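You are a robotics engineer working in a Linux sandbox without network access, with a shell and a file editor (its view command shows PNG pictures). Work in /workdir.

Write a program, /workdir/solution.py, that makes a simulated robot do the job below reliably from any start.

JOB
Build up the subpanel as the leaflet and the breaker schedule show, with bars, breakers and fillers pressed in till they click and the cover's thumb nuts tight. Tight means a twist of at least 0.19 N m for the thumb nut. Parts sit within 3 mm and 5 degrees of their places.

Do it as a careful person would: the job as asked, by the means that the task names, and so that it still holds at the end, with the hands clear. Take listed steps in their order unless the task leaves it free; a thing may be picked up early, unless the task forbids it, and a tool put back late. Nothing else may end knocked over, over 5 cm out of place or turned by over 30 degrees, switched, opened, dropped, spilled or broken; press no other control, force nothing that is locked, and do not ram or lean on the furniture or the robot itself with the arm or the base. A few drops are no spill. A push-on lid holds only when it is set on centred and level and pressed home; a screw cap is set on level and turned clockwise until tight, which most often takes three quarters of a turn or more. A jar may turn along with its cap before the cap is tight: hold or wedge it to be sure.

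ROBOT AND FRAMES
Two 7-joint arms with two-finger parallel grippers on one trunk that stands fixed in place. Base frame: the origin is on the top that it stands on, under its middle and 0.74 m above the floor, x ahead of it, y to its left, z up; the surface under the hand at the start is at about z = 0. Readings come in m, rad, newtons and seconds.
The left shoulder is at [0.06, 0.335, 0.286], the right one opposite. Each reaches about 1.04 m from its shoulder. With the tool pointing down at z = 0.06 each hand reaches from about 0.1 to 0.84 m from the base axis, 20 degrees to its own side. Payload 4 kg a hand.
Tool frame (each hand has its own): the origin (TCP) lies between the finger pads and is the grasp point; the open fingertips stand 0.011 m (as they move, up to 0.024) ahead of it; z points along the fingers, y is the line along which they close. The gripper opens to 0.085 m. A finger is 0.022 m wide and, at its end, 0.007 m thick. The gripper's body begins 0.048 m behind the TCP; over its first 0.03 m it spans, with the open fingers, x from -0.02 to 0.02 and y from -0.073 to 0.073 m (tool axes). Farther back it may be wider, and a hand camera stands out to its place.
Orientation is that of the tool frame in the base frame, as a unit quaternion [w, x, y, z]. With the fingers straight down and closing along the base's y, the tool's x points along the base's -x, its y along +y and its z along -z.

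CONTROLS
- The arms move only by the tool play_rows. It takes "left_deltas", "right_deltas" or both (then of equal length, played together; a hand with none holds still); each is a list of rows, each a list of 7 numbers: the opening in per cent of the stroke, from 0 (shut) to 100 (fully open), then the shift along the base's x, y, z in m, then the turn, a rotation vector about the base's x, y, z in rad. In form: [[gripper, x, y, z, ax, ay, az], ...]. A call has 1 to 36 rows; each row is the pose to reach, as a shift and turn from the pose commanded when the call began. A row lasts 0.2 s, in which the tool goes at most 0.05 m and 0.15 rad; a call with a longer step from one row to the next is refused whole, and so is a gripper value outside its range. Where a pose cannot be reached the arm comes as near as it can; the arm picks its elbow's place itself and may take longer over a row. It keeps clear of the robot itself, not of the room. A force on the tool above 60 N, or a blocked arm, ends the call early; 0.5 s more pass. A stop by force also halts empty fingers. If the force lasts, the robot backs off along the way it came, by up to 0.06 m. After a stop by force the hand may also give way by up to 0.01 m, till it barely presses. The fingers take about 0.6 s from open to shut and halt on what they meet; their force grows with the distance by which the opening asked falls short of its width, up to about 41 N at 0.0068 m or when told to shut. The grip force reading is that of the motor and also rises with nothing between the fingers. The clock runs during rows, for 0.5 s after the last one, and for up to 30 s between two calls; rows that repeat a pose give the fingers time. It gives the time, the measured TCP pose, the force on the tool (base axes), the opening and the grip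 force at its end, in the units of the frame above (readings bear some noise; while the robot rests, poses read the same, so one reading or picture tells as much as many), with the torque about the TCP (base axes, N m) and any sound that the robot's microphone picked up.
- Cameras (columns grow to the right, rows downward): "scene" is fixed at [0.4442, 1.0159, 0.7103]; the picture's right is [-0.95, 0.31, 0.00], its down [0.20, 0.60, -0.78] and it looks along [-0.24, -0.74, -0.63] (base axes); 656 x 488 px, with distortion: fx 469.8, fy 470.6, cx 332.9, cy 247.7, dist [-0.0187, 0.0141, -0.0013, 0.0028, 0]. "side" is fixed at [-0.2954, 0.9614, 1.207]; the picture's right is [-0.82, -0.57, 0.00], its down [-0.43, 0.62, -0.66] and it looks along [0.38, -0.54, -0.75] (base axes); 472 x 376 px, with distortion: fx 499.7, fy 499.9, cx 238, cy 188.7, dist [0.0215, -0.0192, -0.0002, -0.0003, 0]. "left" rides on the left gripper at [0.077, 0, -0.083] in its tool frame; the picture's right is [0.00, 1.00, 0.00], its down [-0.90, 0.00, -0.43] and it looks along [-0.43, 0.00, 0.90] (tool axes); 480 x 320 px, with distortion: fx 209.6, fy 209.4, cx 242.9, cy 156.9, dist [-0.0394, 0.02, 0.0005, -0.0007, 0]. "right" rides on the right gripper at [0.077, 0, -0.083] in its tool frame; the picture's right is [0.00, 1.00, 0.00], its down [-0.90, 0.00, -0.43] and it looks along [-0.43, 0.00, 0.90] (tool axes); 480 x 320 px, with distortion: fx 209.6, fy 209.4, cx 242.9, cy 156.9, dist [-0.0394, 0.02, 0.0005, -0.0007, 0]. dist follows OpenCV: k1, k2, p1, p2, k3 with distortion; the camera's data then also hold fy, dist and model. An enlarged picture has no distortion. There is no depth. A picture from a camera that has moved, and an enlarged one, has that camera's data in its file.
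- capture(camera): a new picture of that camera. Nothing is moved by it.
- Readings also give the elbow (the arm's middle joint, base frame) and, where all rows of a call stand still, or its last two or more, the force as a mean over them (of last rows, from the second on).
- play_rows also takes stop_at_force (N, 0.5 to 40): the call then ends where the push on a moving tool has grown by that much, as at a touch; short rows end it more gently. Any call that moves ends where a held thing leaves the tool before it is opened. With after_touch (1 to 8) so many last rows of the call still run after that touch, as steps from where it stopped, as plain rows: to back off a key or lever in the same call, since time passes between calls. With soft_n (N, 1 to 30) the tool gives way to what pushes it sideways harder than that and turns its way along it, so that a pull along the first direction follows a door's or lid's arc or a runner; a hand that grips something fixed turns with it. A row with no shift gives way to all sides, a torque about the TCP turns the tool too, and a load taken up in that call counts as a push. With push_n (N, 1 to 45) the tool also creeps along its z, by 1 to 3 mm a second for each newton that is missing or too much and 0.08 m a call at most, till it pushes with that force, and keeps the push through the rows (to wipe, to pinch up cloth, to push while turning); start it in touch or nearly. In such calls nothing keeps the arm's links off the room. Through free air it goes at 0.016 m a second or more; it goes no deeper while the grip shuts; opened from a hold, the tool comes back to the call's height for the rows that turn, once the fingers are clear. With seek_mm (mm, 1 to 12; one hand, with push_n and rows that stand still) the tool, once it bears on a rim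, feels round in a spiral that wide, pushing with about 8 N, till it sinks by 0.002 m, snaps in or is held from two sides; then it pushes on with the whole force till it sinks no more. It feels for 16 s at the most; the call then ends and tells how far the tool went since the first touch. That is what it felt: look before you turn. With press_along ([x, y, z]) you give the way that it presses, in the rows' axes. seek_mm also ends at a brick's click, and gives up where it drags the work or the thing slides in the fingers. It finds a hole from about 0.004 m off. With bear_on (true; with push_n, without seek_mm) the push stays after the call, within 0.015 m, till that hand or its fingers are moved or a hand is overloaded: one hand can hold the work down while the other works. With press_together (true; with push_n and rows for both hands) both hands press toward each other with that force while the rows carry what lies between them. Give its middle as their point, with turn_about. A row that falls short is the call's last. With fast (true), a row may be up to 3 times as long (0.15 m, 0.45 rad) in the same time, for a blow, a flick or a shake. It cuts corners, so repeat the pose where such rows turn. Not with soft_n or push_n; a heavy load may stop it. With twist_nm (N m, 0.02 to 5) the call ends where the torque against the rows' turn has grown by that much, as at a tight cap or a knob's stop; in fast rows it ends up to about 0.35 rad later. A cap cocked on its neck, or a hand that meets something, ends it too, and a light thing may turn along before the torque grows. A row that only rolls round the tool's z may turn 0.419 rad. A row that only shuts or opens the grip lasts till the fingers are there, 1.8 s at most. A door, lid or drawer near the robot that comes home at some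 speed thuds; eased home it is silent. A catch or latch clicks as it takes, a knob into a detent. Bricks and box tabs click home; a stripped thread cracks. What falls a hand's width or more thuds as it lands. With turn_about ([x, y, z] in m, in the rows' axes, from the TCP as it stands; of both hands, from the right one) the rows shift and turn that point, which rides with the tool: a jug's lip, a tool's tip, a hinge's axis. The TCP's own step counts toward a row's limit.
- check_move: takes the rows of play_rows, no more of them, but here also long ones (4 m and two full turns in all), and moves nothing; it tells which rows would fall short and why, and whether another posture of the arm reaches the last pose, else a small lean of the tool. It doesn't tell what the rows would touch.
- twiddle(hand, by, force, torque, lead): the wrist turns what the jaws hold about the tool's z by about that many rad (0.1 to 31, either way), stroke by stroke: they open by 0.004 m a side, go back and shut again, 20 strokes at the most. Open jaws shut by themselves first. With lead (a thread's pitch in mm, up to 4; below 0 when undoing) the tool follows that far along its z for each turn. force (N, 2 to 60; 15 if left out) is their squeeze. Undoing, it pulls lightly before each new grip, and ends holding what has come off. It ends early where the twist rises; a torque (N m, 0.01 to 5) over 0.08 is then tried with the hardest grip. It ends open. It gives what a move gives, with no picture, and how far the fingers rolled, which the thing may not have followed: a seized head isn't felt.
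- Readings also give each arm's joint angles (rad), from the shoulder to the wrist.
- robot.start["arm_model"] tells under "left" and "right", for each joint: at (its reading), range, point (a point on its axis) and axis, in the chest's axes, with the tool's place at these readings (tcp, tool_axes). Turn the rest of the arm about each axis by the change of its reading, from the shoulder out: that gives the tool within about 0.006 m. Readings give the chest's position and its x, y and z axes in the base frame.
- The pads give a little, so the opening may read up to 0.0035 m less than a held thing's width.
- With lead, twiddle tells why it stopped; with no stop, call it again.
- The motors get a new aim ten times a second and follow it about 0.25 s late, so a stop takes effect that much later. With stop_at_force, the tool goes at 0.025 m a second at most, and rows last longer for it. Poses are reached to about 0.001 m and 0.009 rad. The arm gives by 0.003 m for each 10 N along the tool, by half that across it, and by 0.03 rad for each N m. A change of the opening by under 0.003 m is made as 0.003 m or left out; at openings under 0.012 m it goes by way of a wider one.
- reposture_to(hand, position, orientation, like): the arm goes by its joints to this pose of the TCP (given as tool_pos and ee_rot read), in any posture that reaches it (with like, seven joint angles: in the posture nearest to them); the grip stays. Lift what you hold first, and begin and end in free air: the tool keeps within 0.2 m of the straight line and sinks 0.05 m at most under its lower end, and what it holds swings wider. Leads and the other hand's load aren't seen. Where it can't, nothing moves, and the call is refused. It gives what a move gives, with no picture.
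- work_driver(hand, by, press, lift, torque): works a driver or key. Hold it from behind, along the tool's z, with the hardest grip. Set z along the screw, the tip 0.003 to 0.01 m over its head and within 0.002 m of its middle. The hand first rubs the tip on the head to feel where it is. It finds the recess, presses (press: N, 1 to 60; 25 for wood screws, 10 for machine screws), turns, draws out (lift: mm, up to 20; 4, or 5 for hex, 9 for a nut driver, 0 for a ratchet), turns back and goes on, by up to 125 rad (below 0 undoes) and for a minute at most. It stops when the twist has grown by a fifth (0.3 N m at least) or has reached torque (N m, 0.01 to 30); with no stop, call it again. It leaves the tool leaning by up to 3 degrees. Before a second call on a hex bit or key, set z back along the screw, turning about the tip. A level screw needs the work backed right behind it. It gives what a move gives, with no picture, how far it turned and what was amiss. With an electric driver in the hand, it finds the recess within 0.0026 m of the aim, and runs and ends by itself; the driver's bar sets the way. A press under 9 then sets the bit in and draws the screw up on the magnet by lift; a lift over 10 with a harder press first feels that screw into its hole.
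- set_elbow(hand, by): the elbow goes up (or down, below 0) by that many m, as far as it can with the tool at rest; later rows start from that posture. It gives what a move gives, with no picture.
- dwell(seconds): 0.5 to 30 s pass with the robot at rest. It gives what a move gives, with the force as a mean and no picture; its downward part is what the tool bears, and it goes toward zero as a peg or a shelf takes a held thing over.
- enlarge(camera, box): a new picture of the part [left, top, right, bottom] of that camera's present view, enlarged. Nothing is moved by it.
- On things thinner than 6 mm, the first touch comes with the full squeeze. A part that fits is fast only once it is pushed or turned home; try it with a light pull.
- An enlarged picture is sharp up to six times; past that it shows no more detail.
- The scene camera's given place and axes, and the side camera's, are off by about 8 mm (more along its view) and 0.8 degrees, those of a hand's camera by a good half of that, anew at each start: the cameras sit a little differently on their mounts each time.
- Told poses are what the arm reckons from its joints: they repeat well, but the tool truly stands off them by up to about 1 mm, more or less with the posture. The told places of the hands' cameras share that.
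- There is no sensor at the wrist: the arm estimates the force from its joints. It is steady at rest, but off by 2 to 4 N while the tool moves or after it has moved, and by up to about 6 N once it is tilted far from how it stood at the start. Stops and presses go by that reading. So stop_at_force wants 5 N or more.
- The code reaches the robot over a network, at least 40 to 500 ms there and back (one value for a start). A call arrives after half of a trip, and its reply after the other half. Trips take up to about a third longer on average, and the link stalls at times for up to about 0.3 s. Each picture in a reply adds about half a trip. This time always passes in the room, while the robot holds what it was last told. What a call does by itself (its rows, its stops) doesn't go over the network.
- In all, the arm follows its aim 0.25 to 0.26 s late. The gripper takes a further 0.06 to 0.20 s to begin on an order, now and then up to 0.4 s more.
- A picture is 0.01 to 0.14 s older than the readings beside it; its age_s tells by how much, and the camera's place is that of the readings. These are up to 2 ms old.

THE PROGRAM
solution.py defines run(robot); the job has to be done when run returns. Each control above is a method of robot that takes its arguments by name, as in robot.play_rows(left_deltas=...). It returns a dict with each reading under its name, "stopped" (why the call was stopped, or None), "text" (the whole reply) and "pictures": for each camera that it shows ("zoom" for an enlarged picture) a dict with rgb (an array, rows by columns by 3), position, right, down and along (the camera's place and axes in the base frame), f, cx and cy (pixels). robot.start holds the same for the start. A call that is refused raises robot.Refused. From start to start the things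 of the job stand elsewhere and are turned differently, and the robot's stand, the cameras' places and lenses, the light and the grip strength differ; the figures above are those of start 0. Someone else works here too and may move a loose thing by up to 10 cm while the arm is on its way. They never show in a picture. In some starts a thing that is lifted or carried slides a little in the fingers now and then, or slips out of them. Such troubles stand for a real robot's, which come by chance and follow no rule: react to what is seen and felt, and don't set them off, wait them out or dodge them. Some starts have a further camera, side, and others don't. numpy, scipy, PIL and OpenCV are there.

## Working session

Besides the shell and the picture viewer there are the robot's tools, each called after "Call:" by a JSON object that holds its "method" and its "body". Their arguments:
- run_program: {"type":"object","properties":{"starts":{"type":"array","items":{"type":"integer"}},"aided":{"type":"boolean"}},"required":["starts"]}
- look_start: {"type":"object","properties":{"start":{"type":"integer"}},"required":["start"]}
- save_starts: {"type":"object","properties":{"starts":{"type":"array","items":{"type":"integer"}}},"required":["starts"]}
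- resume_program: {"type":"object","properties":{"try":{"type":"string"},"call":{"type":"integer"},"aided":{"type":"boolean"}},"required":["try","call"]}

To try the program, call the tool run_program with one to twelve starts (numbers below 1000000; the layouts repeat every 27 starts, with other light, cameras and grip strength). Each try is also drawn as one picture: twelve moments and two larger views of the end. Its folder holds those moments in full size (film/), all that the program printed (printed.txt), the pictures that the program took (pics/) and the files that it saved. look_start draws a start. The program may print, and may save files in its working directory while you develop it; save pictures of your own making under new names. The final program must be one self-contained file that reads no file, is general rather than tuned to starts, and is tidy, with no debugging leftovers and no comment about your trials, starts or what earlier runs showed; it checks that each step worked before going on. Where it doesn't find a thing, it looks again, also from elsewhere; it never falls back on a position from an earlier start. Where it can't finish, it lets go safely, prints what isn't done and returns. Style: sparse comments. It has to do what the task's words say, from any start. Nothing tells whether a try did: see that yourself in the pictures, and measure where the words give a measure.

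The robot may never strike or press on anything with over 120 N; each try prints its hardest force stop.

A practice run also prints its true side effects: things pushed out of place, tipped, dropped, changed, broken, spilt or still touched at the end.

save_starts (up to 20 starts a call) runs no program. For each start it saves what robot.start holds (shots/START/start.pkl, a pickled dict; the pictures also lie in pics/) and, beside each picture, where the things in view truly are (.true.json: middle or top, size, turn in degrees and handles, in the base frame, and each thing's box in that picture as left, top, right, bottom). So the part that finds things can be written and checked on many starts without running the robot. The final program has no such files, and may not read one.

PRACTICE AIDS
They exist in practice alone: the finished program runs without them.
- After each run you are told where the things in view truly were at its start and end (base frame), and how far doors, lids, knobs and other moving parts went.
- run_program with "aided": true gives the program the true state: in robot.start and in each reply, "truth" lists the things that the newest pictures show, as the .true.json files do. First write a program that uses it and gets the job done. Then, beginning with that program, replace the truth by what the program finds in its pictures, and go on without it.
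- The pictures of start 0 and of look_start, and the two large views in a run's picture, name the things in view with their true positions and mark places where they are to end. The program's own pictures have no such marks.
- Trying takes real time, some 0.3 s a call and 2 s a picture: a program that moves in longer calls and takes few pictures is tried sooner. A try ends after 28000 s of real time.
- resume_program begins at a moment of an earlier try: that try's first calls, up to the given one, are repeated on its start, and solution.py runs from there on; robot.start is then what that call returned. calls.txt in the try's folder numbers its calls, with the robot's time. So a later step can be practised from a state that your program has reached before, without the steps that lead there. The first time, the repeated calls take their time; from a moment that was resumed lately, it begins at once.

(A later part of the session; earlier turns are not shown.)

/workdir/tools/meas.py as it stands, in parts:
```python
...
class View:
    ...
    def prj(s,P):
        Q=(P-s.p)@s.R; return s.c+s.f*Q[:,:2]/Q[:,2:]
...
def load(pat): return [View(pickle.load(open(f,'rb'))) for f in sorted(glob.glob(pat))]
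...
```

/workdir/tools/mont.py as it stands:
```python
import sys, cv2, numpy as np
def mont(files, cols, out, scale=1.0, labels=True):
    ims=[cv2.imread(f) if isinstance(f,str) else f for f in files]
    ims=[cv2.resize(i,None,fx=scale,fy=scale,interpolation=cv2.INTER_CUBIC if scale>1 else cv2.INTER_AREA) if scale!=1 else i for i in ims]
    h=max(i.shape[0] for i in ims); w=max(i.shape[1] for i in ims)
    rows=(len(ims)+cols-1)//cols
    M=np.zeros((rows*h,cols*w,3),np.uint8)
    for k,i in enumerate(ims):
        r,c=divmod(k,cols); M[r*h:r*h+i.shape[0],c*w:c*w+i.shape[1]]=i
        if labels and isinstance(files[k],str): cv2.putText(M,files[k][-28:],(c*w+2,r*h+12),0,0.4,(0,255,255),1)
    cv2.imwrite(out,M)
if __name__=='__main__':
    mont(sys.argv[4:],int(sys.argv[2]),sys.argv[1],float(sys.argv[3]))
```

Call:
{"method": "run_program", "body": {"starts": [0], "aided": true}}

```text
start 0: the program ran to its end; ended at 69 s after 43 calls; force stops 0; side effects: none; picture: runs/007_start0/film.png
truly, at the start (base frame, m): cable entry middle [0.186, 0.512, 0.017], turned 34.0 degrees; cable entry middle [0.36, 0.561, 0.017], turned -59.0 degrees; subpanel cover middle [0.378, 0.378, 0.016], turned 174.0 degrees; double breaker middle [0.291, -0.302, 0.025], turned -112.0 degrees; single breaker middle [0.317, -0.181, 0.012], turned 3.0 degrees; single breaker middle [0.163, 0.063, 0.012], turned 106.0 degrees; single breaker middle [0.397, -0.086, 0.012], turned 85.0 degrees; single breaker middle [0.5, -0.319, 0.012], turned -124.0 degrees; double breaker middle [0.421, -0.249, 0.025], turned -90.0 degrees; single breaker middle [0.072, -0.096, 0.012], turned -169.0 degrees; single breaker middle [0.554, -0.161, 0.012], turned 35.0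 degrees; neutral bar middle [0.119, 0.215, 0.007], turned 105.0 degrees; ground bar middle [0.501, -0.04, 0.007], turned 150.0 degrees; filler plate middle [0.101, -0.238, 0.012], turned 63.0 degrees; thumb nut middle [0.168, -0.025, 0.008], turned -75.0 degrees; filler plate middle [0.297, -0.087, 0.012], turned 96.0 degrees
truly, at the end (base frame, m): cable entry middle [0.186, 0.512, 0.017], turned 34.0 degrees; cable entry middle [0.36, 0.561, 0.017], turned -59.0 degrees; subpanel cover middle [0.378, 0.378, 0.016], turned 174.0 degrees; double breaker middle [0.291, -0.302, 0.025], turned -112.0 degrees; single breaker middle [0.317, -0.181, 0.012], turned 3.0 degrees; single breaker middle [0.163, 0.063, 0.012], turned 106.0 degrees; single breaker middle [0.397, -0.086, 0.012], turned 85.0 degrees; single breaker middle [0.5, -0.319, 0.012], turned -124.0 degrees; double breaker middle [0.421, -0.249, 0.025], turned -90.0 degrees; single breaker middle [0.072, -0.096, 0.012], turned -169.0 degrees; single breaker middle [0.554, -0.161, 0.012], turned 35.0 degrees; neutral bar middle [0.119, 0.215, 0.007], turned 105.0 degrees; ground bar middle [0.501, -0.04, 0.007], turned 150.0 degrees; filler plate middle [0.101, -0.238, 0.012], turned 63.0 degrees; thumb nut middle [0.168, -0.025, 0.008], turned -75.0 degrees; filler plate middle [0.297, -0.087, 0.012], turned 96.0 degrees
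[0.3985 0.0757 0.3724] [0.4        0.07188947 0.37397092] [-0.483  1.655 -2.559  1.998  1.236  1.365  3.   ]
100 0.0851
50 0.0424
30 0.0256
16 0.0136
100 0.0851
50 0.0429
30 0.0256
16 0.0136
STOP stopped in row 9 (right hand): the force on the tool changed by as much as was asked; the commanded pose now lies on the row's line, as far along as the tool got
0 0.0 [ 0.4004 -0.3702  0.0238] [-3.3  1.8  0.1] 50.2
    [0.4004, -0.3702, 0.0239] [-3.3, 1.8, -0.6]
time_s: 50.2
left_tool_pos: [0.4188, 0.3032, 0.3583]
left_ee_rot: [0.0, -0.031, 1.0, 0.001]
left_wrist_force: [-0.1, -0.3, -1.4]
left_ft_torque: [0.01, -0.02, 0.0]
left_grip_width: 0.0851
left_gripper_force: 0.1
left_joint angles: [-0.831, 0.775, -1.883, 1.546, 0.756, 1.806, 2.131]
left_elbow: [0.2458, 0.5528, 0.591]
right_tool_pos: [0.4004, -0.3702, 0.0238]
right_ee_rot: [0.0, 0.708, 0.706, 0.0]
right_wrist_force: [-3.3, 1.8, 0.1]
right_ft_torque: [-0.18, -0.57, 0.15]
right_grip_width: 0.0
right_gripper_force: 32.9
right_joint angles: [-0.222, 0.618, -0.136, 2.197, 0.241, 0.34, 1.45]
right_elbow: [0.2962, -0.3892, 0.6291]
right joints allow a turn about the tool's z of: [5.934, -2.618]
chest position: [0.0001, -0.0001, 0.286]
chest axes: [[1.0, 0.0, 0.0], [0.0, 1.0, 0.0], [0.0, 0.0, 1.0]]
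stopped in row 9 (right hand): the force on the tool changed by as much as was asked; the commanded pose now lies on the row's line, as far along as the tool got
STOP stopped in row 8 (right hand): the force on the tool changed by as much as was asked; the commanded pose now lies on the row's line, as far along as the tool got
20 0.0168 [ 0.3997 -0.3698  0.0242] [-1.5  1.8  1.1] 55.5
    [0.3996, -0.3699, 0.0242] [-1.6, 1.5, 0.9]
STOP stopped in row 9 (right hand): the force on the tool changed by as much as was asked; the commanded pose now lies on the row's line, as far along as the tool got
47 0.04 [ 0.3997 -0.3696  0.0224] [-1.7 -0.4  1. ] 61.1
    [0.3997, -0.3696, 0.0224] [-1.7, -0.5, 0.5]
STOP stopped in row 12 (right hand): the force on the tool changed by as much as was asked; the commanded pose now lies on the row's line, as far along as the tool got
70 0.06 [ 0.3999 -0.3705  0.0188] [-1.8  0.6  1.3] 67.3
    [0.3999, -0.3705, 0.0188] [-2.0, 0.7, 1.2]
```

```bash
cd /workdir; cat > /tmp/m5.py <<'E'
exec(open('/workdir/tools/meas.py').read())
ims=[]
for n,ax in [('g_0_100_a',0),('g_-90_100_a',1),('g_-90_50_a',1),('g_-90_16_a',1)]:
    pic=pickle.load(open(f'/workdir/runs/007_start0/{n}.pkl','rb')); v=View(pic); p,R,w=pic['other']
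    a=np.arange(-110,130,0.5); z=np.arange(-330,40,0.5); A,Z=np.meshgrid(a,z)
    P=p+(A.reshape(-1,1)*R[:,ax]+Z.reshape(-1,1)*R[:,2])/1000
    uv=v.prj(P).reshape(*A.shape,2).astype(np.float32)
    im=cv2.remap((255*(v.rgb[...,::-1]/255.)**0.55).astype(np.uint8),uv[...,0],uv[...,1],cv2.INTER_CUBIC)
    for x in range(-100,130,20):
        im[::4,int((x+110)*2)]=(0,255,255); cv2.putText(im,str(x),(int((x+110)*2)-10,12),0,0.33,(0,0,255),1)
    for x in range(-320,40,20):
        im[int((x+330)*2),::4]=(0,255,255); cv2.putText(im,str(x),(0,int((x+330)*2)),0,0.4,(0,0,255),1)
    ims.append(im)
mont(ims,4,'/workdir/v/a.png')
E
python3 /tmp/m5.py; cd runs/007_start0; python3 ../../tools/mont.py ../../v/b.png 4 1 g_*_100_*.png g_-90_30* g_-90_16*
```

```text
Traceback (most recent call last):
  File "/workdir/runs/007_start0/../../tools/mont.py", line 13, in <module>
    mont(sys.argv[4:],int(sys.argv[2]),sys.argv[1],float(sys.argv[3]))
    ~~~~^^^^^^^^^^^^^^^^^^^^^^^^^^^^^^^^^^^^^^^^^^^^^^^^^^^^^^^^^^^^^^
  File "/workdir/runs/007_start0/../../tools/mont.py", line 5, in mont
    h=max(i.shape[0] for i in ims); w=max(i.shape[1] for i in ims)
  File "/workdir/runs/007_start0/../../tools/mont.py", line 5, in <genexpr>
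    h=max(i.shape[0] for i in ims); w=max(i.shape[1] for i in ims)
          ^^^^^^^
AttributeError: 'NoneType' object has no attribute 'shape'
```

View /workdir/v/a.png

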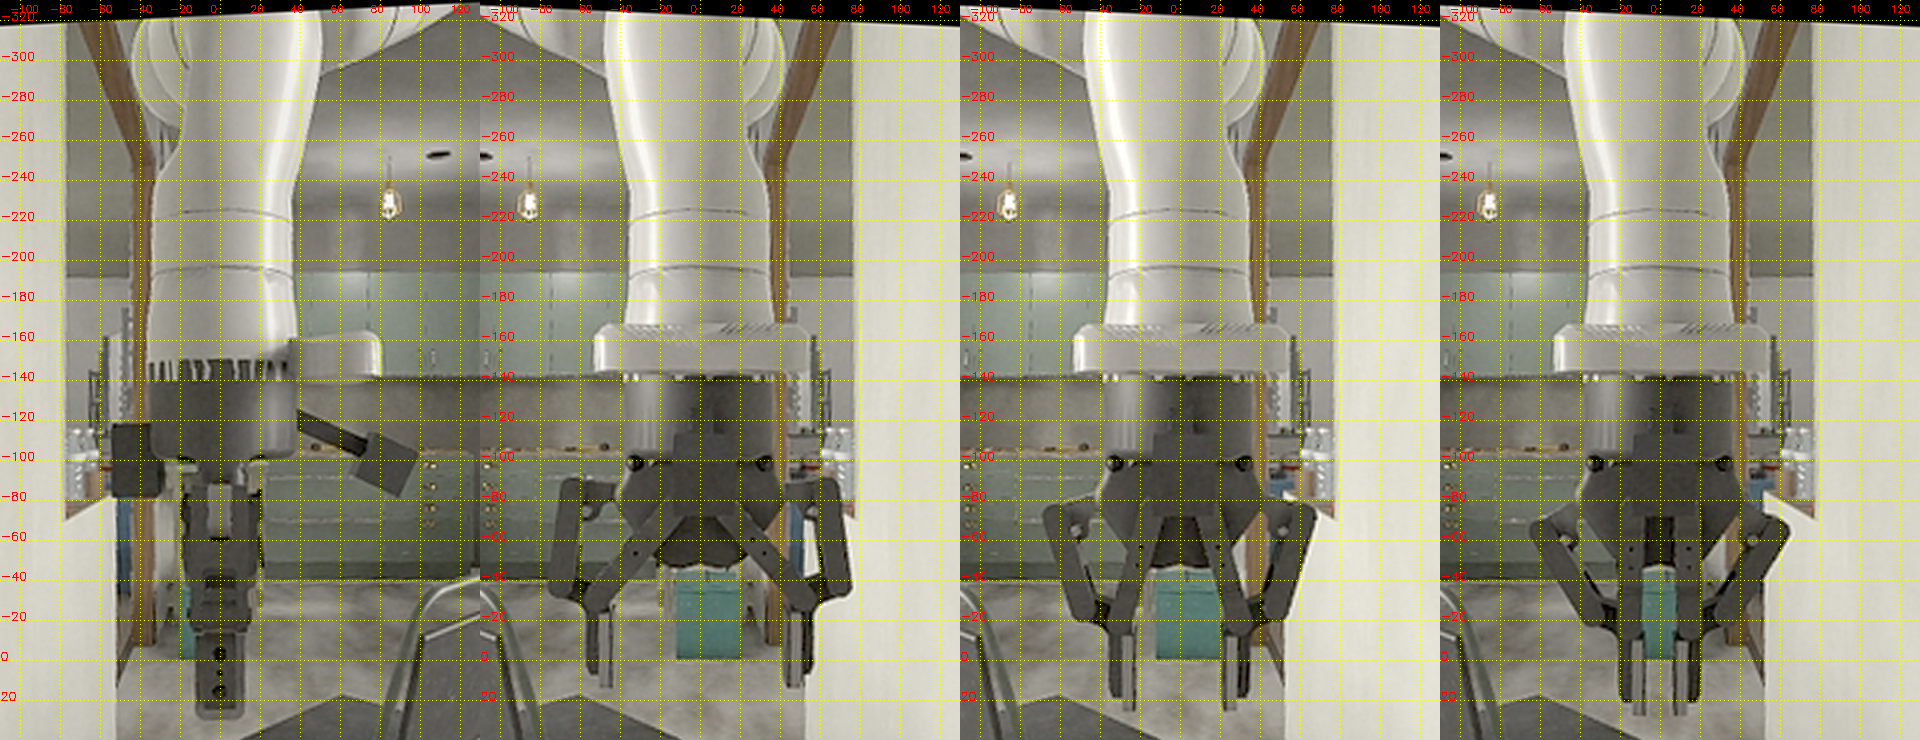

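View /workdir/v/b.png

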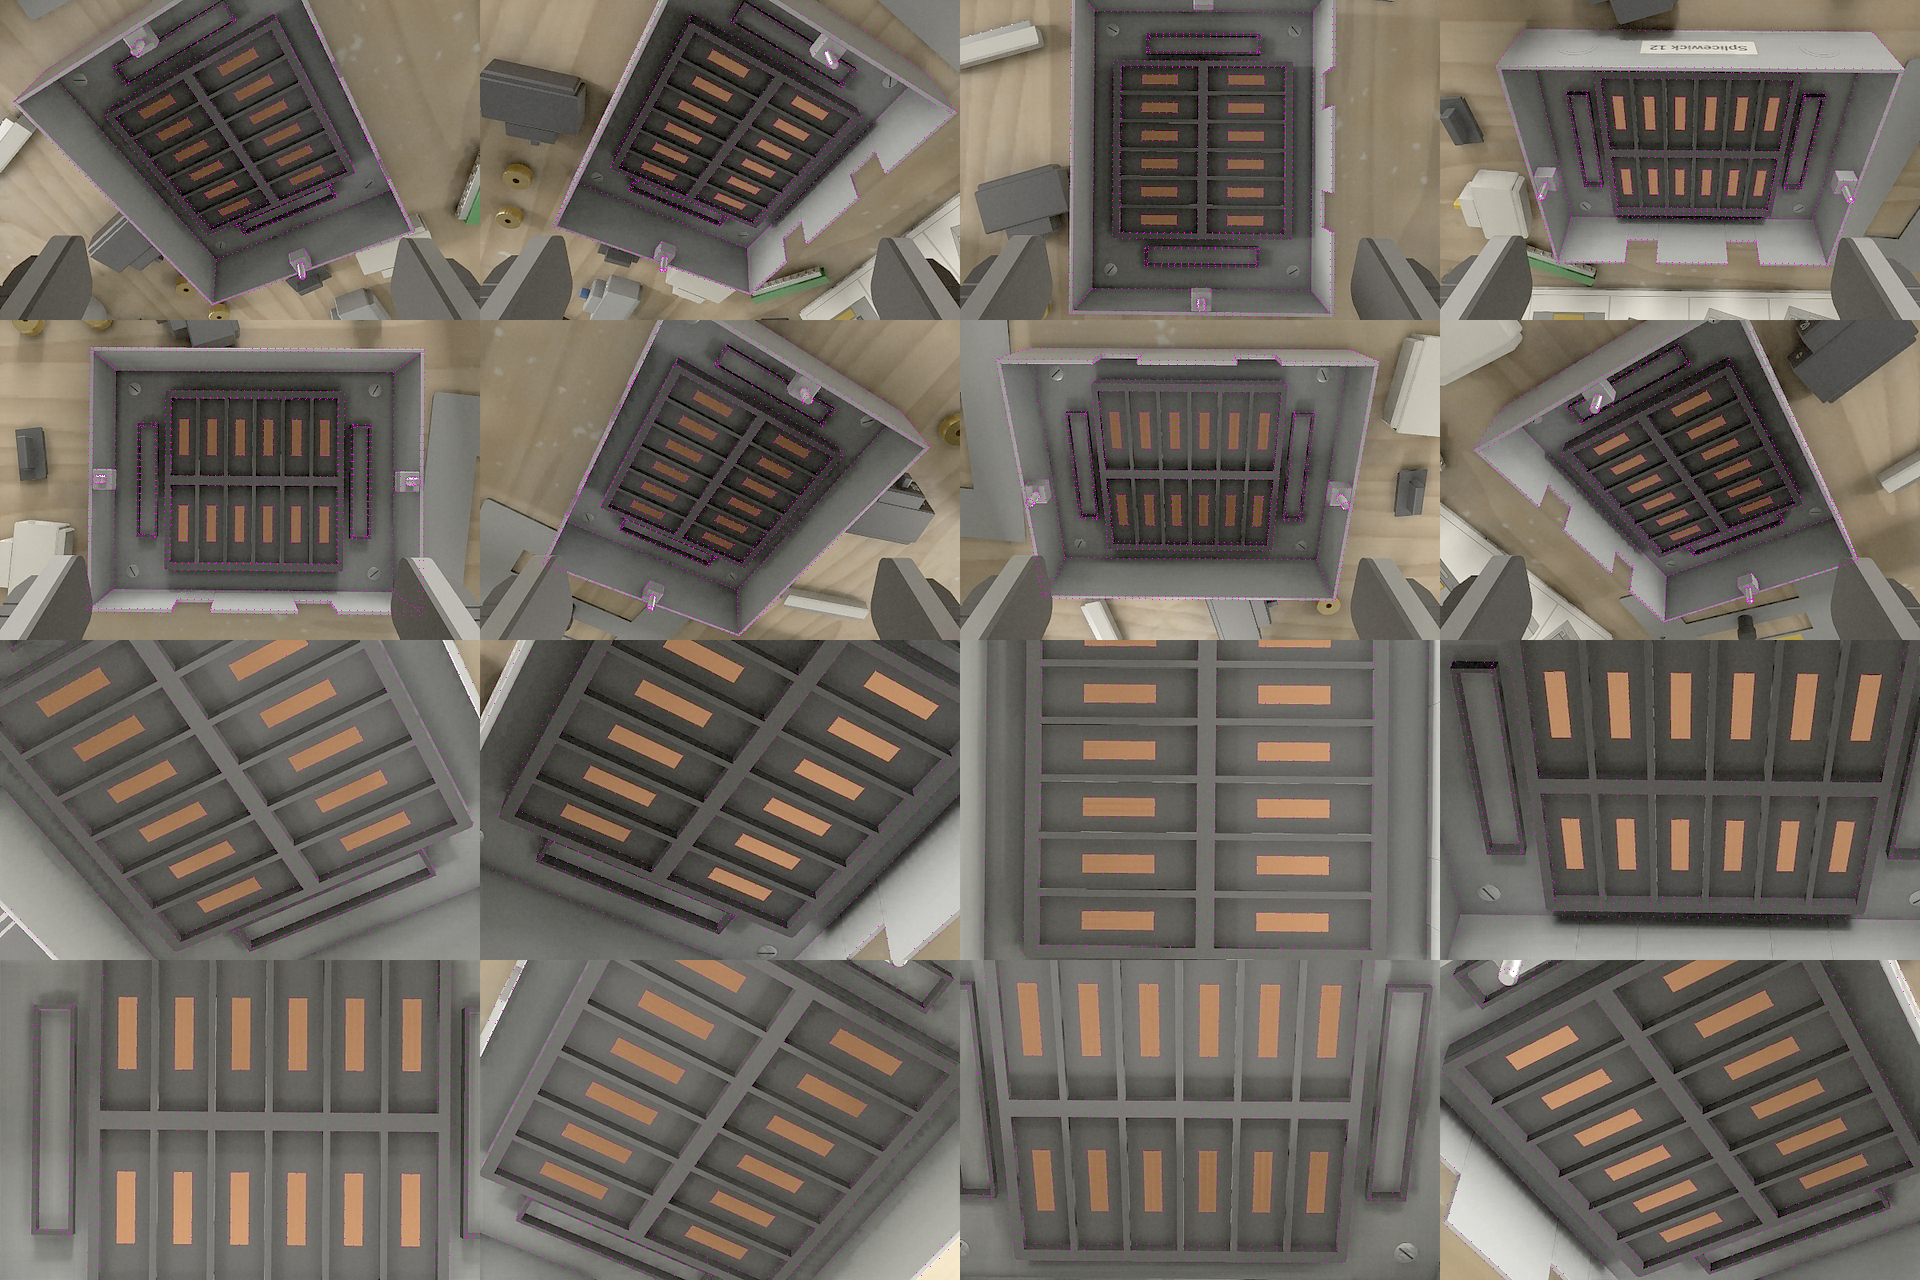

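```bash
cd /workdir; cat > /tmp/m5.py <<'E'
exec(open('/workdir/tools/meas.py').read())
ims=[]
for n,ax,off in [('g_0_16_b',0,0.015),('g_-90_100_b',1,0.012),('g_-90_50_b',1,.012),('g_-90_16_b',1,.012)]:
    pic=pickle.load(open(f'/workdir/runs/007_start0/{n}.pkl','rb')); v=View(pic); p,R,w=pic['other']
    a=np.arange(-85,105,0.2); z=np.arange(-110,32,0.2); A,Z=np.meshgrid(a,z)
    P=p+[0,off,0]+(A.reshape(-1,1)*R[:,ax]+Z.reshape(-1,1)*R[:,2])/1000
    uv=v.prj(P).reshape(*A.shape,2).astype(np.float32)
    im=cv2.remap((255*(v.rgb[...,::-1]/255.)**0.55).astype(np.uint8),uv[...,0],uv[...,1],cv2.INTER_CUBIC)
    for x in range(-80,105,10):
        im[::5,int((x+85)*5)]=(0,255,255); cv2.putText(im,str(x),(int((x+85)*5)-10,12),0,0.4,(0,0,255),1)
    for x in range(-100,32,10):
        im[int((x+110)*5),::5]=(0,255,255); cv2.putText(im,str(x),(0,int((x+110)*5)),0,0.4,(0,0,255),1)
    ims.append(im)
mont(ims,2,'/workdir/v/a.png')
E
python3 /tmp/m5.py
```

```text
(no output)
```

View /workdir/v/a.png

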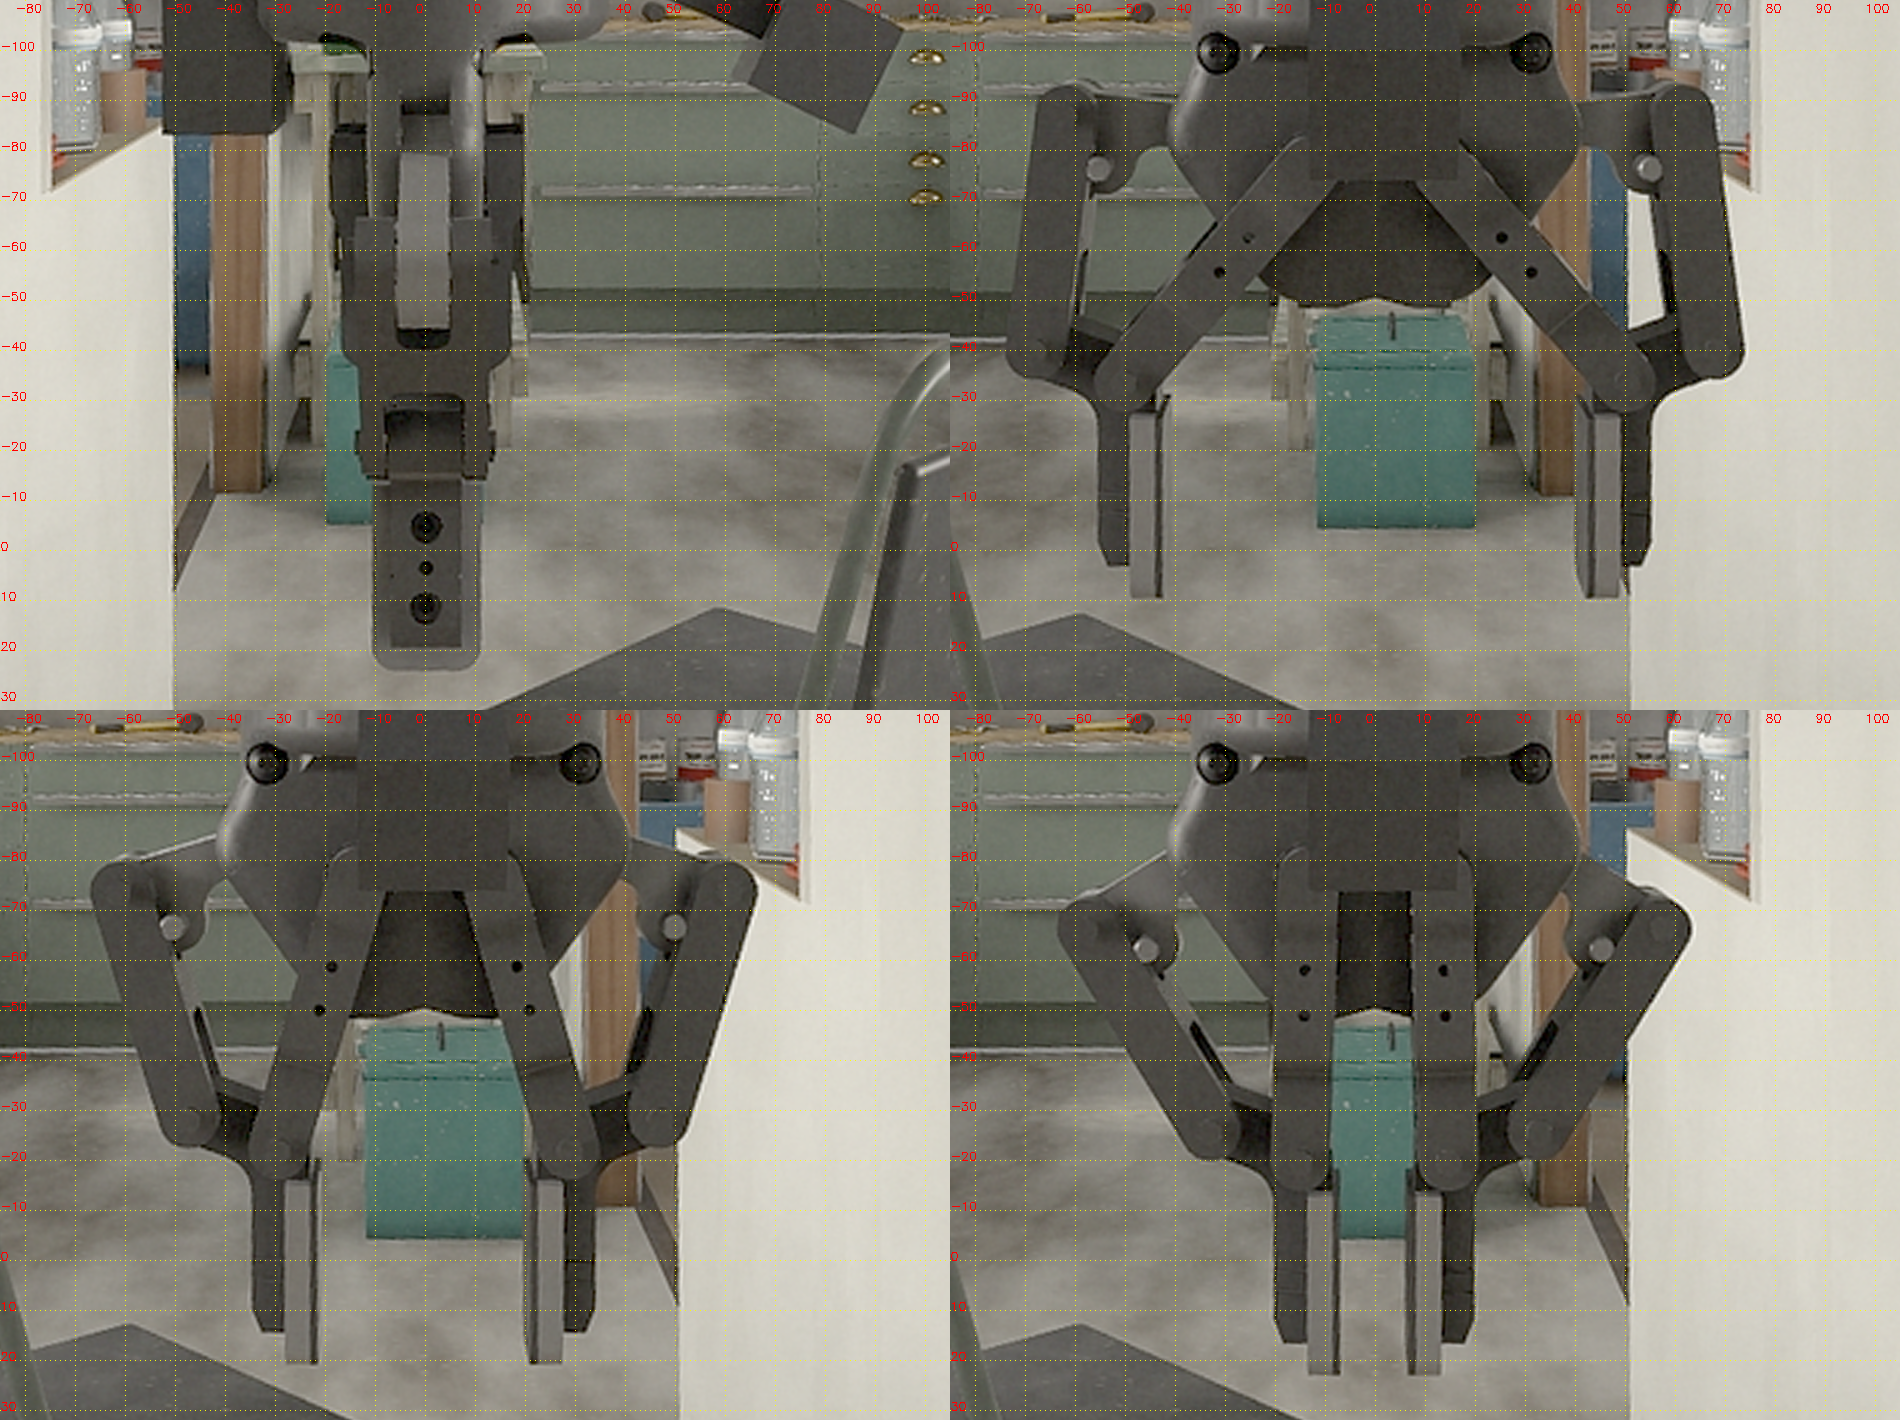

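```bash
cd /workdir; df -h . | tail -1; python3 - <<'E'
import pickle,numpy as np
for s in [0,1,2,3,5,8,10,16,18,19,22,24]:
    d=pickle.load(open(f'/workdir/shots/{s}/start.pkl','rb')); print(s,d['left_joint angles'],d['right_joint angles'],d['right_ee_rot'])
from scipy.spatial.transform import Rotation as Rot
A=[]
for s in range(29):
    d=pickle.load(open(f'/workdir/shots/{s}/start.pkl','rb'))
    for h in('left','right'):
        q=d[h+'_ee_rot']; R=Rot.from_quat([*q[1:],q[0]]).as_matrix(); p=d['pictures'][h]
        A.append(np.r_[R.T@(p['position']-d[h+'_tool_pos']),R.T@p['along'],R.T@p['right'],p['f']])
print(np.round(np.mean(A,0),5),np.round(np.std(A,0),5))
E
mkdir -p parts; cat > parts/00_head.py <<'E'
"""Builds up the subpanel: entries and bars, both breaker rows, cover, fillers and thumb nuts.

The hand cameras map the table and fit shape models to what they see. A part that cannot go
straight to its place is first stood upright or moved, the bars by way of the other hand.
Poses are 4 x 4 matrices in metres; the shapes are written in millimetres.
"""
import itertools
from collections import namedtuple
from functools import lru_cache

import cv2
import numpy as np
from scipy.spatial import ConvexHull, cKDTree
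from scipy.spatial.transform import Rotation

MM = 0.001
DEG = np.pi / 180
X, Y, Z = np.eye(3)


class Trouble(Exception):
    """A step did not come out as expected."""


# ---------------------------------------------------------------- poses

def turn(vector):
    return cv2.Rodrigues(np.asarray(vector, float))[0]


def turn_of(R):
    return Rotation.from_matrix(R).as_rotvec()


def pose(R=np.eye(3), p=(0, 0, 0)):
    T = np.eye(4)
    T[:3, :3], T[:3, 3] = R, p
    return T


def inverse(T):
    return pose(T[:3, :3].T, -T[:3, :3].T @ T[:3, 3])


def apply(T, points):
    return points @ T[:3, :3].T + T[:3, 3]


def shifted(T, by):
    return pose(T[:3, :3], T[:3, 3] + by)


def nudged(T, step, centre):
    """T after a shift step[:3] and a turn step[3:] about centre."""
    R = turn(step[3:])
    return pose(R @ T[:3, :3], centre + R @ (T[:3, 3] - centre) + step[:3])


def step_between(A, B):
    return np.r_[B[:3, 3] - A[:3, 3], turn_of(B[:3, :3] @ A[:3, :3].T)]


def unit(v):
    return v / np.linalg.norm(v, axis=-1, keepdims=True)


def wrap(angle):
    return (angle + np.pi) % (2 * np.pi) - np.pi


def heading(angle):
    return np.array([np.cos(angle), np.sin(angle), 0])


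def frame(y, z):
    return np.stack([np.cross(y, z), y, z], 1)


E
cat > parts/10_shapes.py <<'E'
# ---------------------------------------------------------------- shapes

def loft(levels, x=0, y=0, sides=4):
    """Corners of a convex solid with a (z, half x, half y) outline at each level."""
    angles = (np.arange(sides) + 0.5) * 2 * np.pi / sides
    ring = np.c_[np.cos(angles), np.sin(angles)] * (np.sqrt(2) if sides == 4 else 1)
    return np.vstack([np.c_[ring * (a, b) + (x, y), np.full(sides, z)] for z, a, b in levels])


def block(xs, ys, zs):
    return np.array(list(itertools.product(xs, ys, zs)), float)


def drum(radius, z0, z1, x=0, y=0, sides=24):
    return loft([(z0, radius, radius), (z1, radius, radius)], x, y, sides)


class Shape:
    """A union of convex solids, with points along its edges."""

    def __init__(self, solids, spacing=2.0):
        self.solids = [solid * MM for solid in solids]
        self.corners = np.vstack(self.solids)
        self.centre = (self.corners.min(0) + self.corners.max(0)) / 2
        self.radius = np.linalg.norm(self.corners - self.centre, axis=1).max()
        planes, samples = [], []
        for solid in self.solids:
            hull = ConvexHull(solid)
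            planes.append(np.unique(hull.equations.round(6), axis=0))
            for i, neighbours in enumerate(hull.neighbors):
                for k, j in enumerate(neighbours):
                    n1, n2 = hull.equations[[i, j], :3]
                    if i < j and n1 @ n2 < 0.9999:
                        a, b = solid[np.delete(hull.simplices[i], k)]
                        count = max(1, int(np.linalg.norm(b - a) / (spacing * MM)))
                        samples += [(a + (b - a) * (m + 0.5) / count, unit(b - a), n1, n2)
                                    for m in range(count)]
        self.planes = np.vstack(planes)
        self.first = np.cumsum([0] + [len(p) for p in planes[:-1]])
        samples = np.array(samples)
        point, _, n1, n2 = samples.transpose(1, 0, 2)
        left, right, out = (self.contains(point + 0.15 * MM * v + 0.002 * MM * (n1 + n2))
                            for v in (n1 - n2, n2 - n1, n1 + n2))
        seam = ((left ^ right) & ~out) | (left & right)
        self.points, self.tangents, self.n1, self.n2 = samples[~seam].transpose(1, 0, 2)
        self.sharp = (self.n1 * self.n2).sum(1) < 0.5

    def depths(self, points):
        return points @ self.planes[:, :3].T + self.planes[:, 3]

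    def contains(self, points, margin=0.0):
        return (np.maximum.reduceat(self.depths(points), self.first, 1) < margin).any(1)

    def hides(self, points, eye, margin=-0.05 * MM):
        """Which points are hidden from eye by this shape, grown by margin."""
        if len(points) == 0:
            return np.zeros(0, bool)
        depth = self.depths(points) - margin
        rate = (eye - points) @ self.planes[:, :3].T
        rate[rate == 0] = 1e-12
        meet = -depth / rate
        enter = np.maximum.reduceat(np.where(rate < 0, meet, 0), self.first, 1)
        leave = np.minimum.reduceat(np.where(rate > 0, meet, 1), self.first, 1)
        return (np.maximum(enter, 0) < np.minimum(leave, 1)).any(1)

    def visible_edges(self, eye):
        """Indices of the edge points seen from eye, and which of them lie on an outline."""
        sight = eye - self.points
        front1, front2 = (sight * self.n1).sum(1) > 0, (sight * self.n2).sum(1) > 0
        seen = np.flatnonzero((front1 ^ front2) | (front1 & front2 & self.sharp))
        seen = seen[~self.hides(self.points[seen], eye)]
        return seen, (front1 ^ front2)[seen]


PITCH, ROW, STUD, HOLDER, NOTCH, RIM = 25.4, 39, 121, 97.9, 50, 61
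STRIPS = [((slot - 2.5) * PITCH, y) for y in (-ROW, ROW) for slot in range(6)]


def breaker_solids(poles):
    wide = (poles - 1) * PITCH / 2
    half = 12.4 + wide
    feet = [loft([(0, 9.3, 32.7), (1.8, 11.1, 34.5), (6.01, 11.1, 34.5)], x)
            for x in sorted({-wide, wide})]
    body = loft([(6, half, 38), (43.8, half, 38), (45, half - 1.2, 36.8)])
    nose = loft([(44.99, half, 20), (58, half, 20), (60, half - 2, 18)])
    toggle = block((-4.5 - wide, 4.5 + wide), (-3.9, 3.9), (59.99, 70.7))
    return feet + [body, nose, toggle]


def entry_solids():
    cheeks = [np.vstack([block((-18, 18), (4.1 * s, 6.6 * s), [0]),
                         block((-19, 19), (2.05 * s, 6.6 * s), (4, 33.7))]) for s in (-1, 1)]
    return cheeks + [block((-15, 15), (-2.06, 2.06), (6, 33.7))]


def cover_solids():
    plate = [block((77.1 * s, 132.5 * s), (-105, 105), (0, 3)) for s in (-1, 1)]
    plate += [block((-77.11, 77.11), ys, (0, 3)) for ys in ((-105, -60), (-18, 18), (60, 105))]
    holes = [drum(3.8, 2.99, 3.2, STUD * s, sides=12) for s in (-1, 1)]
    knob = loft([(2.99, 12, 12), (29, 12, 12), (31, 10, 10)], sides=24)
    return plate + holes + [block((-58, 58), (-99.8, -66.1), (2.99, 3.2)), knob]


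def box_solids():
    solids = [block((-132.4, 132.4), (-104.9, 104.9), (0, 3)),
              block((-132.4, 132.4), (-104.9, -102), (2.99, RIM)),
              block((-132.4, 132.4), (102, 104.9), (2.99, 33)),
              block((-34.5, 34.5), (102, 104.9), (32.99, RIM)),
              block((-79.5, 79.5), (-80, 80), (2.99, 14.9)),
              block((-74.61, 74.61), (-4.1, 4.1), (14.89, 20))]
    for s in (-1, 1):
        solids += [block((129.5 * s, 132.4 * s), (-102.01, 102.01), (2.99, RIM)),
                   block((65.5 * s, 132.4 * s), (102, 104.9), (32.99, RIM)),
                   block((114 * s, 129.51 * s), (-8, 8), (49, RIM)),
                   block((-79.5, 79.5), (73.9 * s, 80 * s), (14.89, 20)),
                   block((74.6 * s, 79.5 * s), (-73.91, 73.91), (14.89, 20)),
                   block((88.5 * s, 107.3 * s), (-52.4, 52.4), (2.99, 9)),
                   drum(3, RIM - 0.01, 75, STUD * s, sides=12)]
    return solids + [block((x - 4, x + 4), (y - 16, y + 16), (14.89, 15.2)) for x, y in STRIPS]


BOX = Shape(box_solids(), 4)
SHAPES = {
    'single': Shape(breaker_solids(1)),
    'double': Shape(breaker_solids(2)),
    'bar': Shape([loft([(0, 5.5, 48.5), (1.5, 7, 50), (16, 7, 50)]),
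                  block((-4, 4), (-46, 46), (15.99, 24))]),
    'entry': Shape(entry_solids(), 1),
    'filler': Shape([loft([(0, 10, 18.3), (2, 12, 20.3), (6.51, 12, 20.3)]),
                     block((-12.3, 12.3), (-23.7, 23.7), (6.5, 8.3)),
                     block((-3.9, 3.9), (-14.6, 14.6), (8.29, 22.7))], 1),
    'nut': Shape([drum(8, 0, 5.01), drum(12.7, 5, 15, sides=48), drum(3.2, 14.99, 15.2)], 1),
    'cover': Shape(cover_solids(), 3),
}


def tip_reach(opening):
    """How far the fingertips stand ahead of the TCP."""
    return np.sqrt(0.05715 ** 2 - (opening / 2 - 0.0057) ** 2) - 0.0329


@lru_cache(None)
def hand_shape(opening_mm):
    inner, tip = opening_mm / 2, tip_reach(opening_mm * MM) / MM
    crank_y, crank_z = np.interp(opening_mm, (0, 85), (56, 63)), np.interp(opening_mm, (0, 85), (-62, -86))
    solids = [np.vstack([block((-12, 12), (-22, 22), [-48]), block((-20, 20), (-42, 42), (-80, -100))]),
              drum(39, -310, -100, sides=10), block((-53, -28), (-20, 20), (-118, -83)),
              block((30, 80), (-46, 46), (-166, -140)),
              np.vstack([block([66], (-15, 15), [-96]), block((86, 97), (-15, 15), [-88]),
                         block((38, 97), (-15, 15), [-122])])]
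    for s in (-1, 1):
        knuckle = block((-13.5, 13.5), s * (inner + np.array([19, 31])), (tip - 56, tip - 44.5))
        crank = block((-17, 17), (s * (crank_y - 6), s * (crank_y + 7)), (crank_z - 7, crank_z + 5))
        root = block((-13.5, 13.5), (s * inner, s * (inner + 14)), (tip - 50, tip - 37.5))
        solids += [block((-11, 11), (s * inner, s * (inner + 7)), (tip - 37.5, tip)),
                   block((-7.5, 7.5), (s * (inner + 7), s * (inner + 13)), (tip - 40, tip - 6.5)),
                   np.vstack([root, knuckle]), np.vstack([knuckle, crank]),
                   np.vstack([root, block((-19.5, 19.5), (s * 6, s * 20), (-82, -72))])]
    return Shape(solids, 6)


E
cat > parts/20_arm.py <<'E'
# ---------------------------------------------------------------- arms

STROKE = 0.085
CAMERA_MOUNT = pose(frame(np.array([-0.9027, 0, -0.4303]), np.array([-0.4303, 0, 0.9027])),
                    (0.0769, 0, -0.0828))
JOINT_LOW = np.array([-2.1, -0.9, -1, 0.5, -2.0, 0.35, -2.8])
JOINT_HIGH = np.array([2.1, 1.6, 1, 2.45, 2.0, 1.92, 2.8])


class Arm:
    """One arm with its gripper and camera. It is planned for with the elbow straight up."""

    def __init__(self, robot, name, readings):
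        self.robot, self.name, self.readings = robot, name, readings
        model = robot.start['arm_model'][name]
        chest = pose(np.array(robot.start['chest axes']).T, robot.start['chest position'])
        joints = apply(chest, np.array(model['point']))
        tcp = apply(chest, np.array(model['tcp']))
        self.shoulder = np.r_[joints[0, :2], joints[1, 2]]
        self.lengths = np.linalg.norm(np.diff([joints[1], joints[3], joints[5], tcp], axis=0), axis=1)
        self.side = np.sign(self.shoulder[1])
        sense = np.sign(model['axis'][0][2])
        self.senses = np.array([sense, 1, -sense, 1, -sense, 1, -sense])
        self.camera_error = np.eye(4)
        self.grip = STROKE
        self.parked = False

    def read(self, name):
        return np.array(self.readings[f'{self.name}_{name}'], float)

    @property
    def tool(self):
        w, x, y, z = self.read('ee_rot')
        return pose(Rotation.from_quat([x, y, z, w]).as_matrix(), self.read('tool_pos'))

    @property
    def opening(self):
        return float(self.read('grip_width'))

    @property
    def joints(self):
        return self.read('joint angles') * self.senses

    def bend(self, p, z):
        """The first six joints for a TCP at p pointing along z, and the frame of the last link."""
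        upper, fore, hand = self.lengths
        dx, dy, dz = p - hand * z - self.shoulder
        cosine = (dx * dx + dy * dy + dz * dz - upper ** 2 - fore ** 2) / (2 * upper * fore)
        elbow = np.arccos(min(1, max(-1, cosine)))
        swing = np.arctan2(dy, dx)
        lift = (np.arctan2(np.hypot(dx, dy), dz)
                - np.arctan2(fore * np.sin(elbow), upper + fore * np.cos(elbow)))
        forearm = turn(swing * Z) @ turn((lift + elbow) * Y)
        u = z @ forearm
        roll, pitch = np.arctan2(u[1], u[0]), np.arccos(min(1, max(-1, u[2])))
        link = forearm @ turn(roll * Z) @ turn(pitch * Y) @ turn(np.pi * Z)
        return np.array([swing, lift, 0, elbow, roll, pitch]), link

    def posture(self, T):
        angles, link = self.bend(T[:3, 3], T[:3, 2])
        x = T[:3, 0] @ link
        return np.r_[angles, np.arctan2(x[1], x[0])]

    def slack(self, T):
        """The least distance of a joint from its working range's end; below 0 is out of reach."""
        angles = self.posture(T)
        return min((angles - JOINT_LOW).min(), (JOINT_HIGH - angles).min())

    def skeleton(self, T=None):
        """Foot, shoulder, elbow, wrist and the gripper's root, as planned for T or as they stand."""
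        if T is None:
            T, elbow = self.tool, self.read('elbow')
        else:
            swing, lift = self.posture(T)[:2]
            elbow = self.shoulder + self.lengths[0] * (np.sin(lift) * heading(swing) + np.cos(lift) * Z)
        return np.array([self.shoulder * (1, 1, 0), self.shoulder, elbow,
                         T[:3, 3] - self.lengths[2] * T[:3, 2], T[:3, 3] - 0.06 * T[:3, 2]])

    def arc(self, A, B, roll_from):
        """Poses from A to B that swing about the shoulder and keep the last joint in range."""
        ends = np.array([T[:3, 3] - self.lengths[2] * T[:3, 2] - self.shoulder for T in (A, B)])
        swings, radii = np.arctan2(ends[:, 1], ends[:, 0]), np.hypot(ends[:, 0], ends[:, 1])
        ahead = max(ends[:, 0].max(), 0.3)
        rolls = np.array([roll_from, self.posture(B)[6]])
        length = np.linalg.norm(ends[1] - ends[0]) + np.linalg.norm(B[:3, 2] - A[:3, 2]) * 0.4
        count = int(max(length / 0.03, abs(rolls[1] - rolls[0]) / 0.2, abs(swings[1] - swings[0]) / 0.1)) + 1
        path = []
        for t in np.arange(1, count + 1) / count:
            mix = np.array([1 - t, t])
            swing = mix @ swings
            radius = min(mix @ radii, ahead / max(np.cos(swing), 0.01))
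            z = unit(mix @ [A[:3, 2], B[:3, 2]])
            p = self.shoulder + radius * heading(swing) + self.lengths[2] * z
            p[2] = mix @ [A[2, 3], B[2, 3]]
            path.append(pose(self.bend(p, z)[1] @ turn(mix @ rolls * Z), p))
        return path

    def call(self, control, **options):
        reply = getattr(self.robot, control)(**options)
        self.readings.update((key, value) for key, value in reply.items() if key.startswith(('left_', 'right_')))
        return reply

    def rows(self, poses):
        tool = self.tool
        return [[100 * self.grip / STROKE, *map(float, step_between(tool, T))] for T in poses]

    def spaced(self, path, pace):
        """The way from the present pose through path, cut into steps that fit a row."""
        limits = np.array([pace, min(0.14, pace * 4)])
        nodes = [self.tool] + list(path)
        steps = [step_between(A, B) for A, B in zip(nodes, nodes[1:])]
        costs = [max(1e-6, (np.linalg.norm(step.reshape(2, 3), axis=1) / limits).max()) for step in steps]
        marks = np.r_[0, np.cumsum(costs)]
        poses = []
        for mark in np.linspace(0, marks[-1], int(marks[-1]) + 2)[1:]:
            k = min(np.searchsorted(marks, mark) - 1, len(steps) - 1)
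            poses.append(nudged(nodes[k], steps[k] * (mark - marks[k]) / costs[k], nodes[k][:3, 3]))
        return poses

    def can_follow(self, path):
        poses = self.spaced(path, 0.045)
        poses = poses[::-1][::len(poses) // 36 + 1][::-1]
        try:
            reply = self.robot.check_move(**{f'{self.name}_deltas': self.rows(poses)})
        except self.robot.Refused:
            return False
        return 'fall short' not in reply['text']

    def follow(self, path, pace=0.04, rest=0, **options):
        """Plays the path, and gives the last reply; a stop ends it early."""
        self.parked = False
        poses = self.spaced(path, pace)
        poses += poses[-1:] * rest
        for first in range(0, len(poses), 36):
            reply = self.call('play_rows', **{f'{self.name}_deltas': self.rows(poses[first:first + 36])}, **options)
            if reply['stopped']:
                break
        return reply

    def set_grip(self, opening):
        self.grip = min(STROKE, max(0.0, opening))
        return self.call('play_rows', **{f'{self.name}_deltas': [[100 * self.grip / STROKE] + [0.0] * 6] * 2})

    def raise_elbow(self):
        if abs(self.joints[2]) > 0.3:
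            self.call('set_elbow', hand=self.name, by=0.3)

    def picture(self, box):
        zoom = self.robot.enlarge(camera=self.name, box=[int(round(v)) for v in box])['pictures']['zoom']
        return View(zoom, self)


E
cat > src/dev_head.py <<'E'
import pickle, time as _time
class Recorder:
    def __init__(s, robot):
        s._r=robot; s.start=robot.start; s.Refused=robot.Refused; s.log=[]; s.truth=robot.start.get('truth'); s.t_robot=0
        pickle.dump(robot.start,open('start.pkl','wb'))
    def __getattr__(s,name):
        def f(**k):
            t=_time.time()
            try: r=getattr(s._r,name)(**k)
            except s.Refused as e:
                s.log.append((name,k,str(e))); raise
            s.t_robot+=_time.time()-t
            if r.get('truth'): s.truth=r['truth']
            d=dict(r); d['pictures']={c:{a:b for a,b in p.items() if a!='rgb'} for c,p in r.get('pictures',{}).items()}; d['dt']=_time.time()-t
            s.log.append((name,k,d)); return r
        return f
    def dump(s): pickle.dump(s.log,open('log.pkl','wb'))
E
cat > src/e2.py <<'E'
class View:
    def __init__(s,z,a): pass
def run(robot):
    robot=Recorder(robot); rd={k:v for k,v in robot.start.items()}
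    L,R=Arm(robot,'left',rd),Arm(robot,'right',rd)
    np.set_printoptions(precision=2,suppress=True)
    def go(A,T):
        r0=A.joints[6]+wrap(A.posture(A.tool)[6]-A.joints[6])
        path=A.arc(A.tool,T,r0); ok=A.can_follow(path); t=robot.log[-1][2]['dt']
        r=A.follow(path); print(ok,round(t,2),r['stopped'],round(r['time_s'],1),round(robot.log[-1][2]['dt'],2),'plan',A.posture(T),'got',A.joints,(step_between(A.tool,T)*1000).round(1))
    for A in (L,R):
        print(A.lengths,A.joints,A.posture(A.tool))
        r=A.call('set_elbow',hand=A.name,by=0.3); print(r['text'][-200:],r['stopped'],r['time_s'],A.joints)
    def down(p,yaw,tilt=0,az=0): return pose(turn(tilt*DEG*heading(az*DEG))@turn(yaw*DEG*Z)@np.diag([-1.,1,-1]),p)
    go(L,down([0.2,0.65,0.33],60))
    for T in [down([0.4,-0.7,0.33],0),down([0.1,-0.8,0.2],-90),down([0.35,-0.3,0.15],90),down([0.3,0.2,0.2],0),down([0.15,-0.1,0.15],-30),down([0.35,-0.5,0.15],0,45,0),down([0.35,-0.5,0.15],0,-45,0),down([0.35,-0.2,0.15],90,45,90),down([0.4,-0.3,0.15],0)]:
        print('slack',round(R.slack(T),2)); go(R,T)
    r=R.call('set_elbow',hand='right',by=0.3); print(r['time_s'],R.joints)
    robot.dump()
E
cat parts/00_head.py parts/10_shapes.py parts/20_arm.py src/dev_head.py src/e2.py > solution.py; time python3 -c "
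import solution as s
print({k:len(v.points) for k,v in s.SHAPES.items()},len(s.BOX.points),len(s.hand_shape(40).points),len(s.hand_shape(40).planes))"
```

```text
/dev/vda        252G  1.7G   80G   3% /
0 [0.002, 0.257, -0.497, 1.632, 0.127, 1.286, 2.621] [-0.01, 0.367, -0.672, 1.536, 0.232, 1.321, 2.454] [0.0, 0.0, 1.0, 0.0]
1 [0.543, 0.565, -0.365, 0.941, 0.192, 1.663, 2.306] [0.206, 0.41, 0.892, 1.4, -0.318, 1.48, -2.468] [0.0, 0.0, 1.0, 0.0]
2 [0.874, 0.475, -0.065, 1.089, 0.028, 1.576, 2.211] [-0.279, 0.072, 0.365, 1.592, -0.026, 1.482, -2.496] [0.0, 0.0, 1.0, 0.0]
3 [0.777, 0.55, 0.122, 0.894, -0.065, 1.7, 2.461] [-1.518, 0.101, 0.058, 1.742, -0.005, 1.299, -1.564] [0.0, -0.001, 1.0, 0.0]
5 [0.52, 0.73, -0.222, 0.874, 0.147, 1.55, 2.452] [-1.426, 0.101, 0.159, 1.735, -0.016, 1.307, -1.553] [0.0, 0.0, 1.0, 0.0]
8 [0.852, 0.644, 0.134, 0.801, -0.084, 1.7, 2.386] [-0.984, 0.429, 0.419, 1.412, -0.175, 1.335, -1.731] [0.0, 0.0, 1.0, -0.001]
10 [0.742, 0.866, 0.073, 0.623, -0.056, 1.653, 2.443] [0.014, 0.445, 0.73, 1.368, -0.295, 1.435, -2.436] [0.001, 0.0, 1.0, -0.001]
16 [0.632, 0.871, -0.278, 0.597, 0.211, 1.691, 2.354] [-1.417, 0.098, 0.169, 1.723, -0.017, 1.323, -1.553] [0.0, 0.001, 1.0, 0.0]
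18 [0.81, 0.642, 0.068, 0.719, -0.042, 1.782, 2.375] [-1.395, 0.407, 0.258, 1.41, -0.103, 1.337, -1.485] [0.0, 0.001, 1.0, 0.0]
19 [0.609, 0.843, -0.272, 0.627, 0.204, 1.688, 2.372] [-1.45, 0.414, 0.171, 1.44, -0.072, 1.295, -1.515] [0.0, 0.0, 1.0, 0.0]
22 [0.564, 0.759, -0.199, 0.759, 0.136, 1.632, 2.442] [-1.269, 0.429, 0.443, 1.407, -0.185, 1.346, -1.422] [0.0, 0.0, 1.0, 0.0]
24 [0.363, 0.644, -0.367, 0.937, 0.218, 1.592, 2.484] [1.901, -0.71, 1.265, 1.794, 0.674, 1.595, 2.438] [0.0, -0.001, 1.0, -0.001]
[ 7.6880e-02  1.0000e-05 -8.2790e-02 -4.3027e-01 -0.0000e+00  9.0271e-01
  4.0000e-05  1.0000e+00  1.0000e-05  2.0960e+02] [0.00067 0.00052 0.00051 0.00092 0.00091 0.00043 0.00107 0.      0.00079
 0.     ]
{'single': 904, 'double': 1384, 'bar': 582, 'entry': 800, 'filler': 884, 'nut': 816, 'cover': 1720} 2826 1185 129
real	0m0.887s
user	0m1.160s
sys	0m0.188s
```

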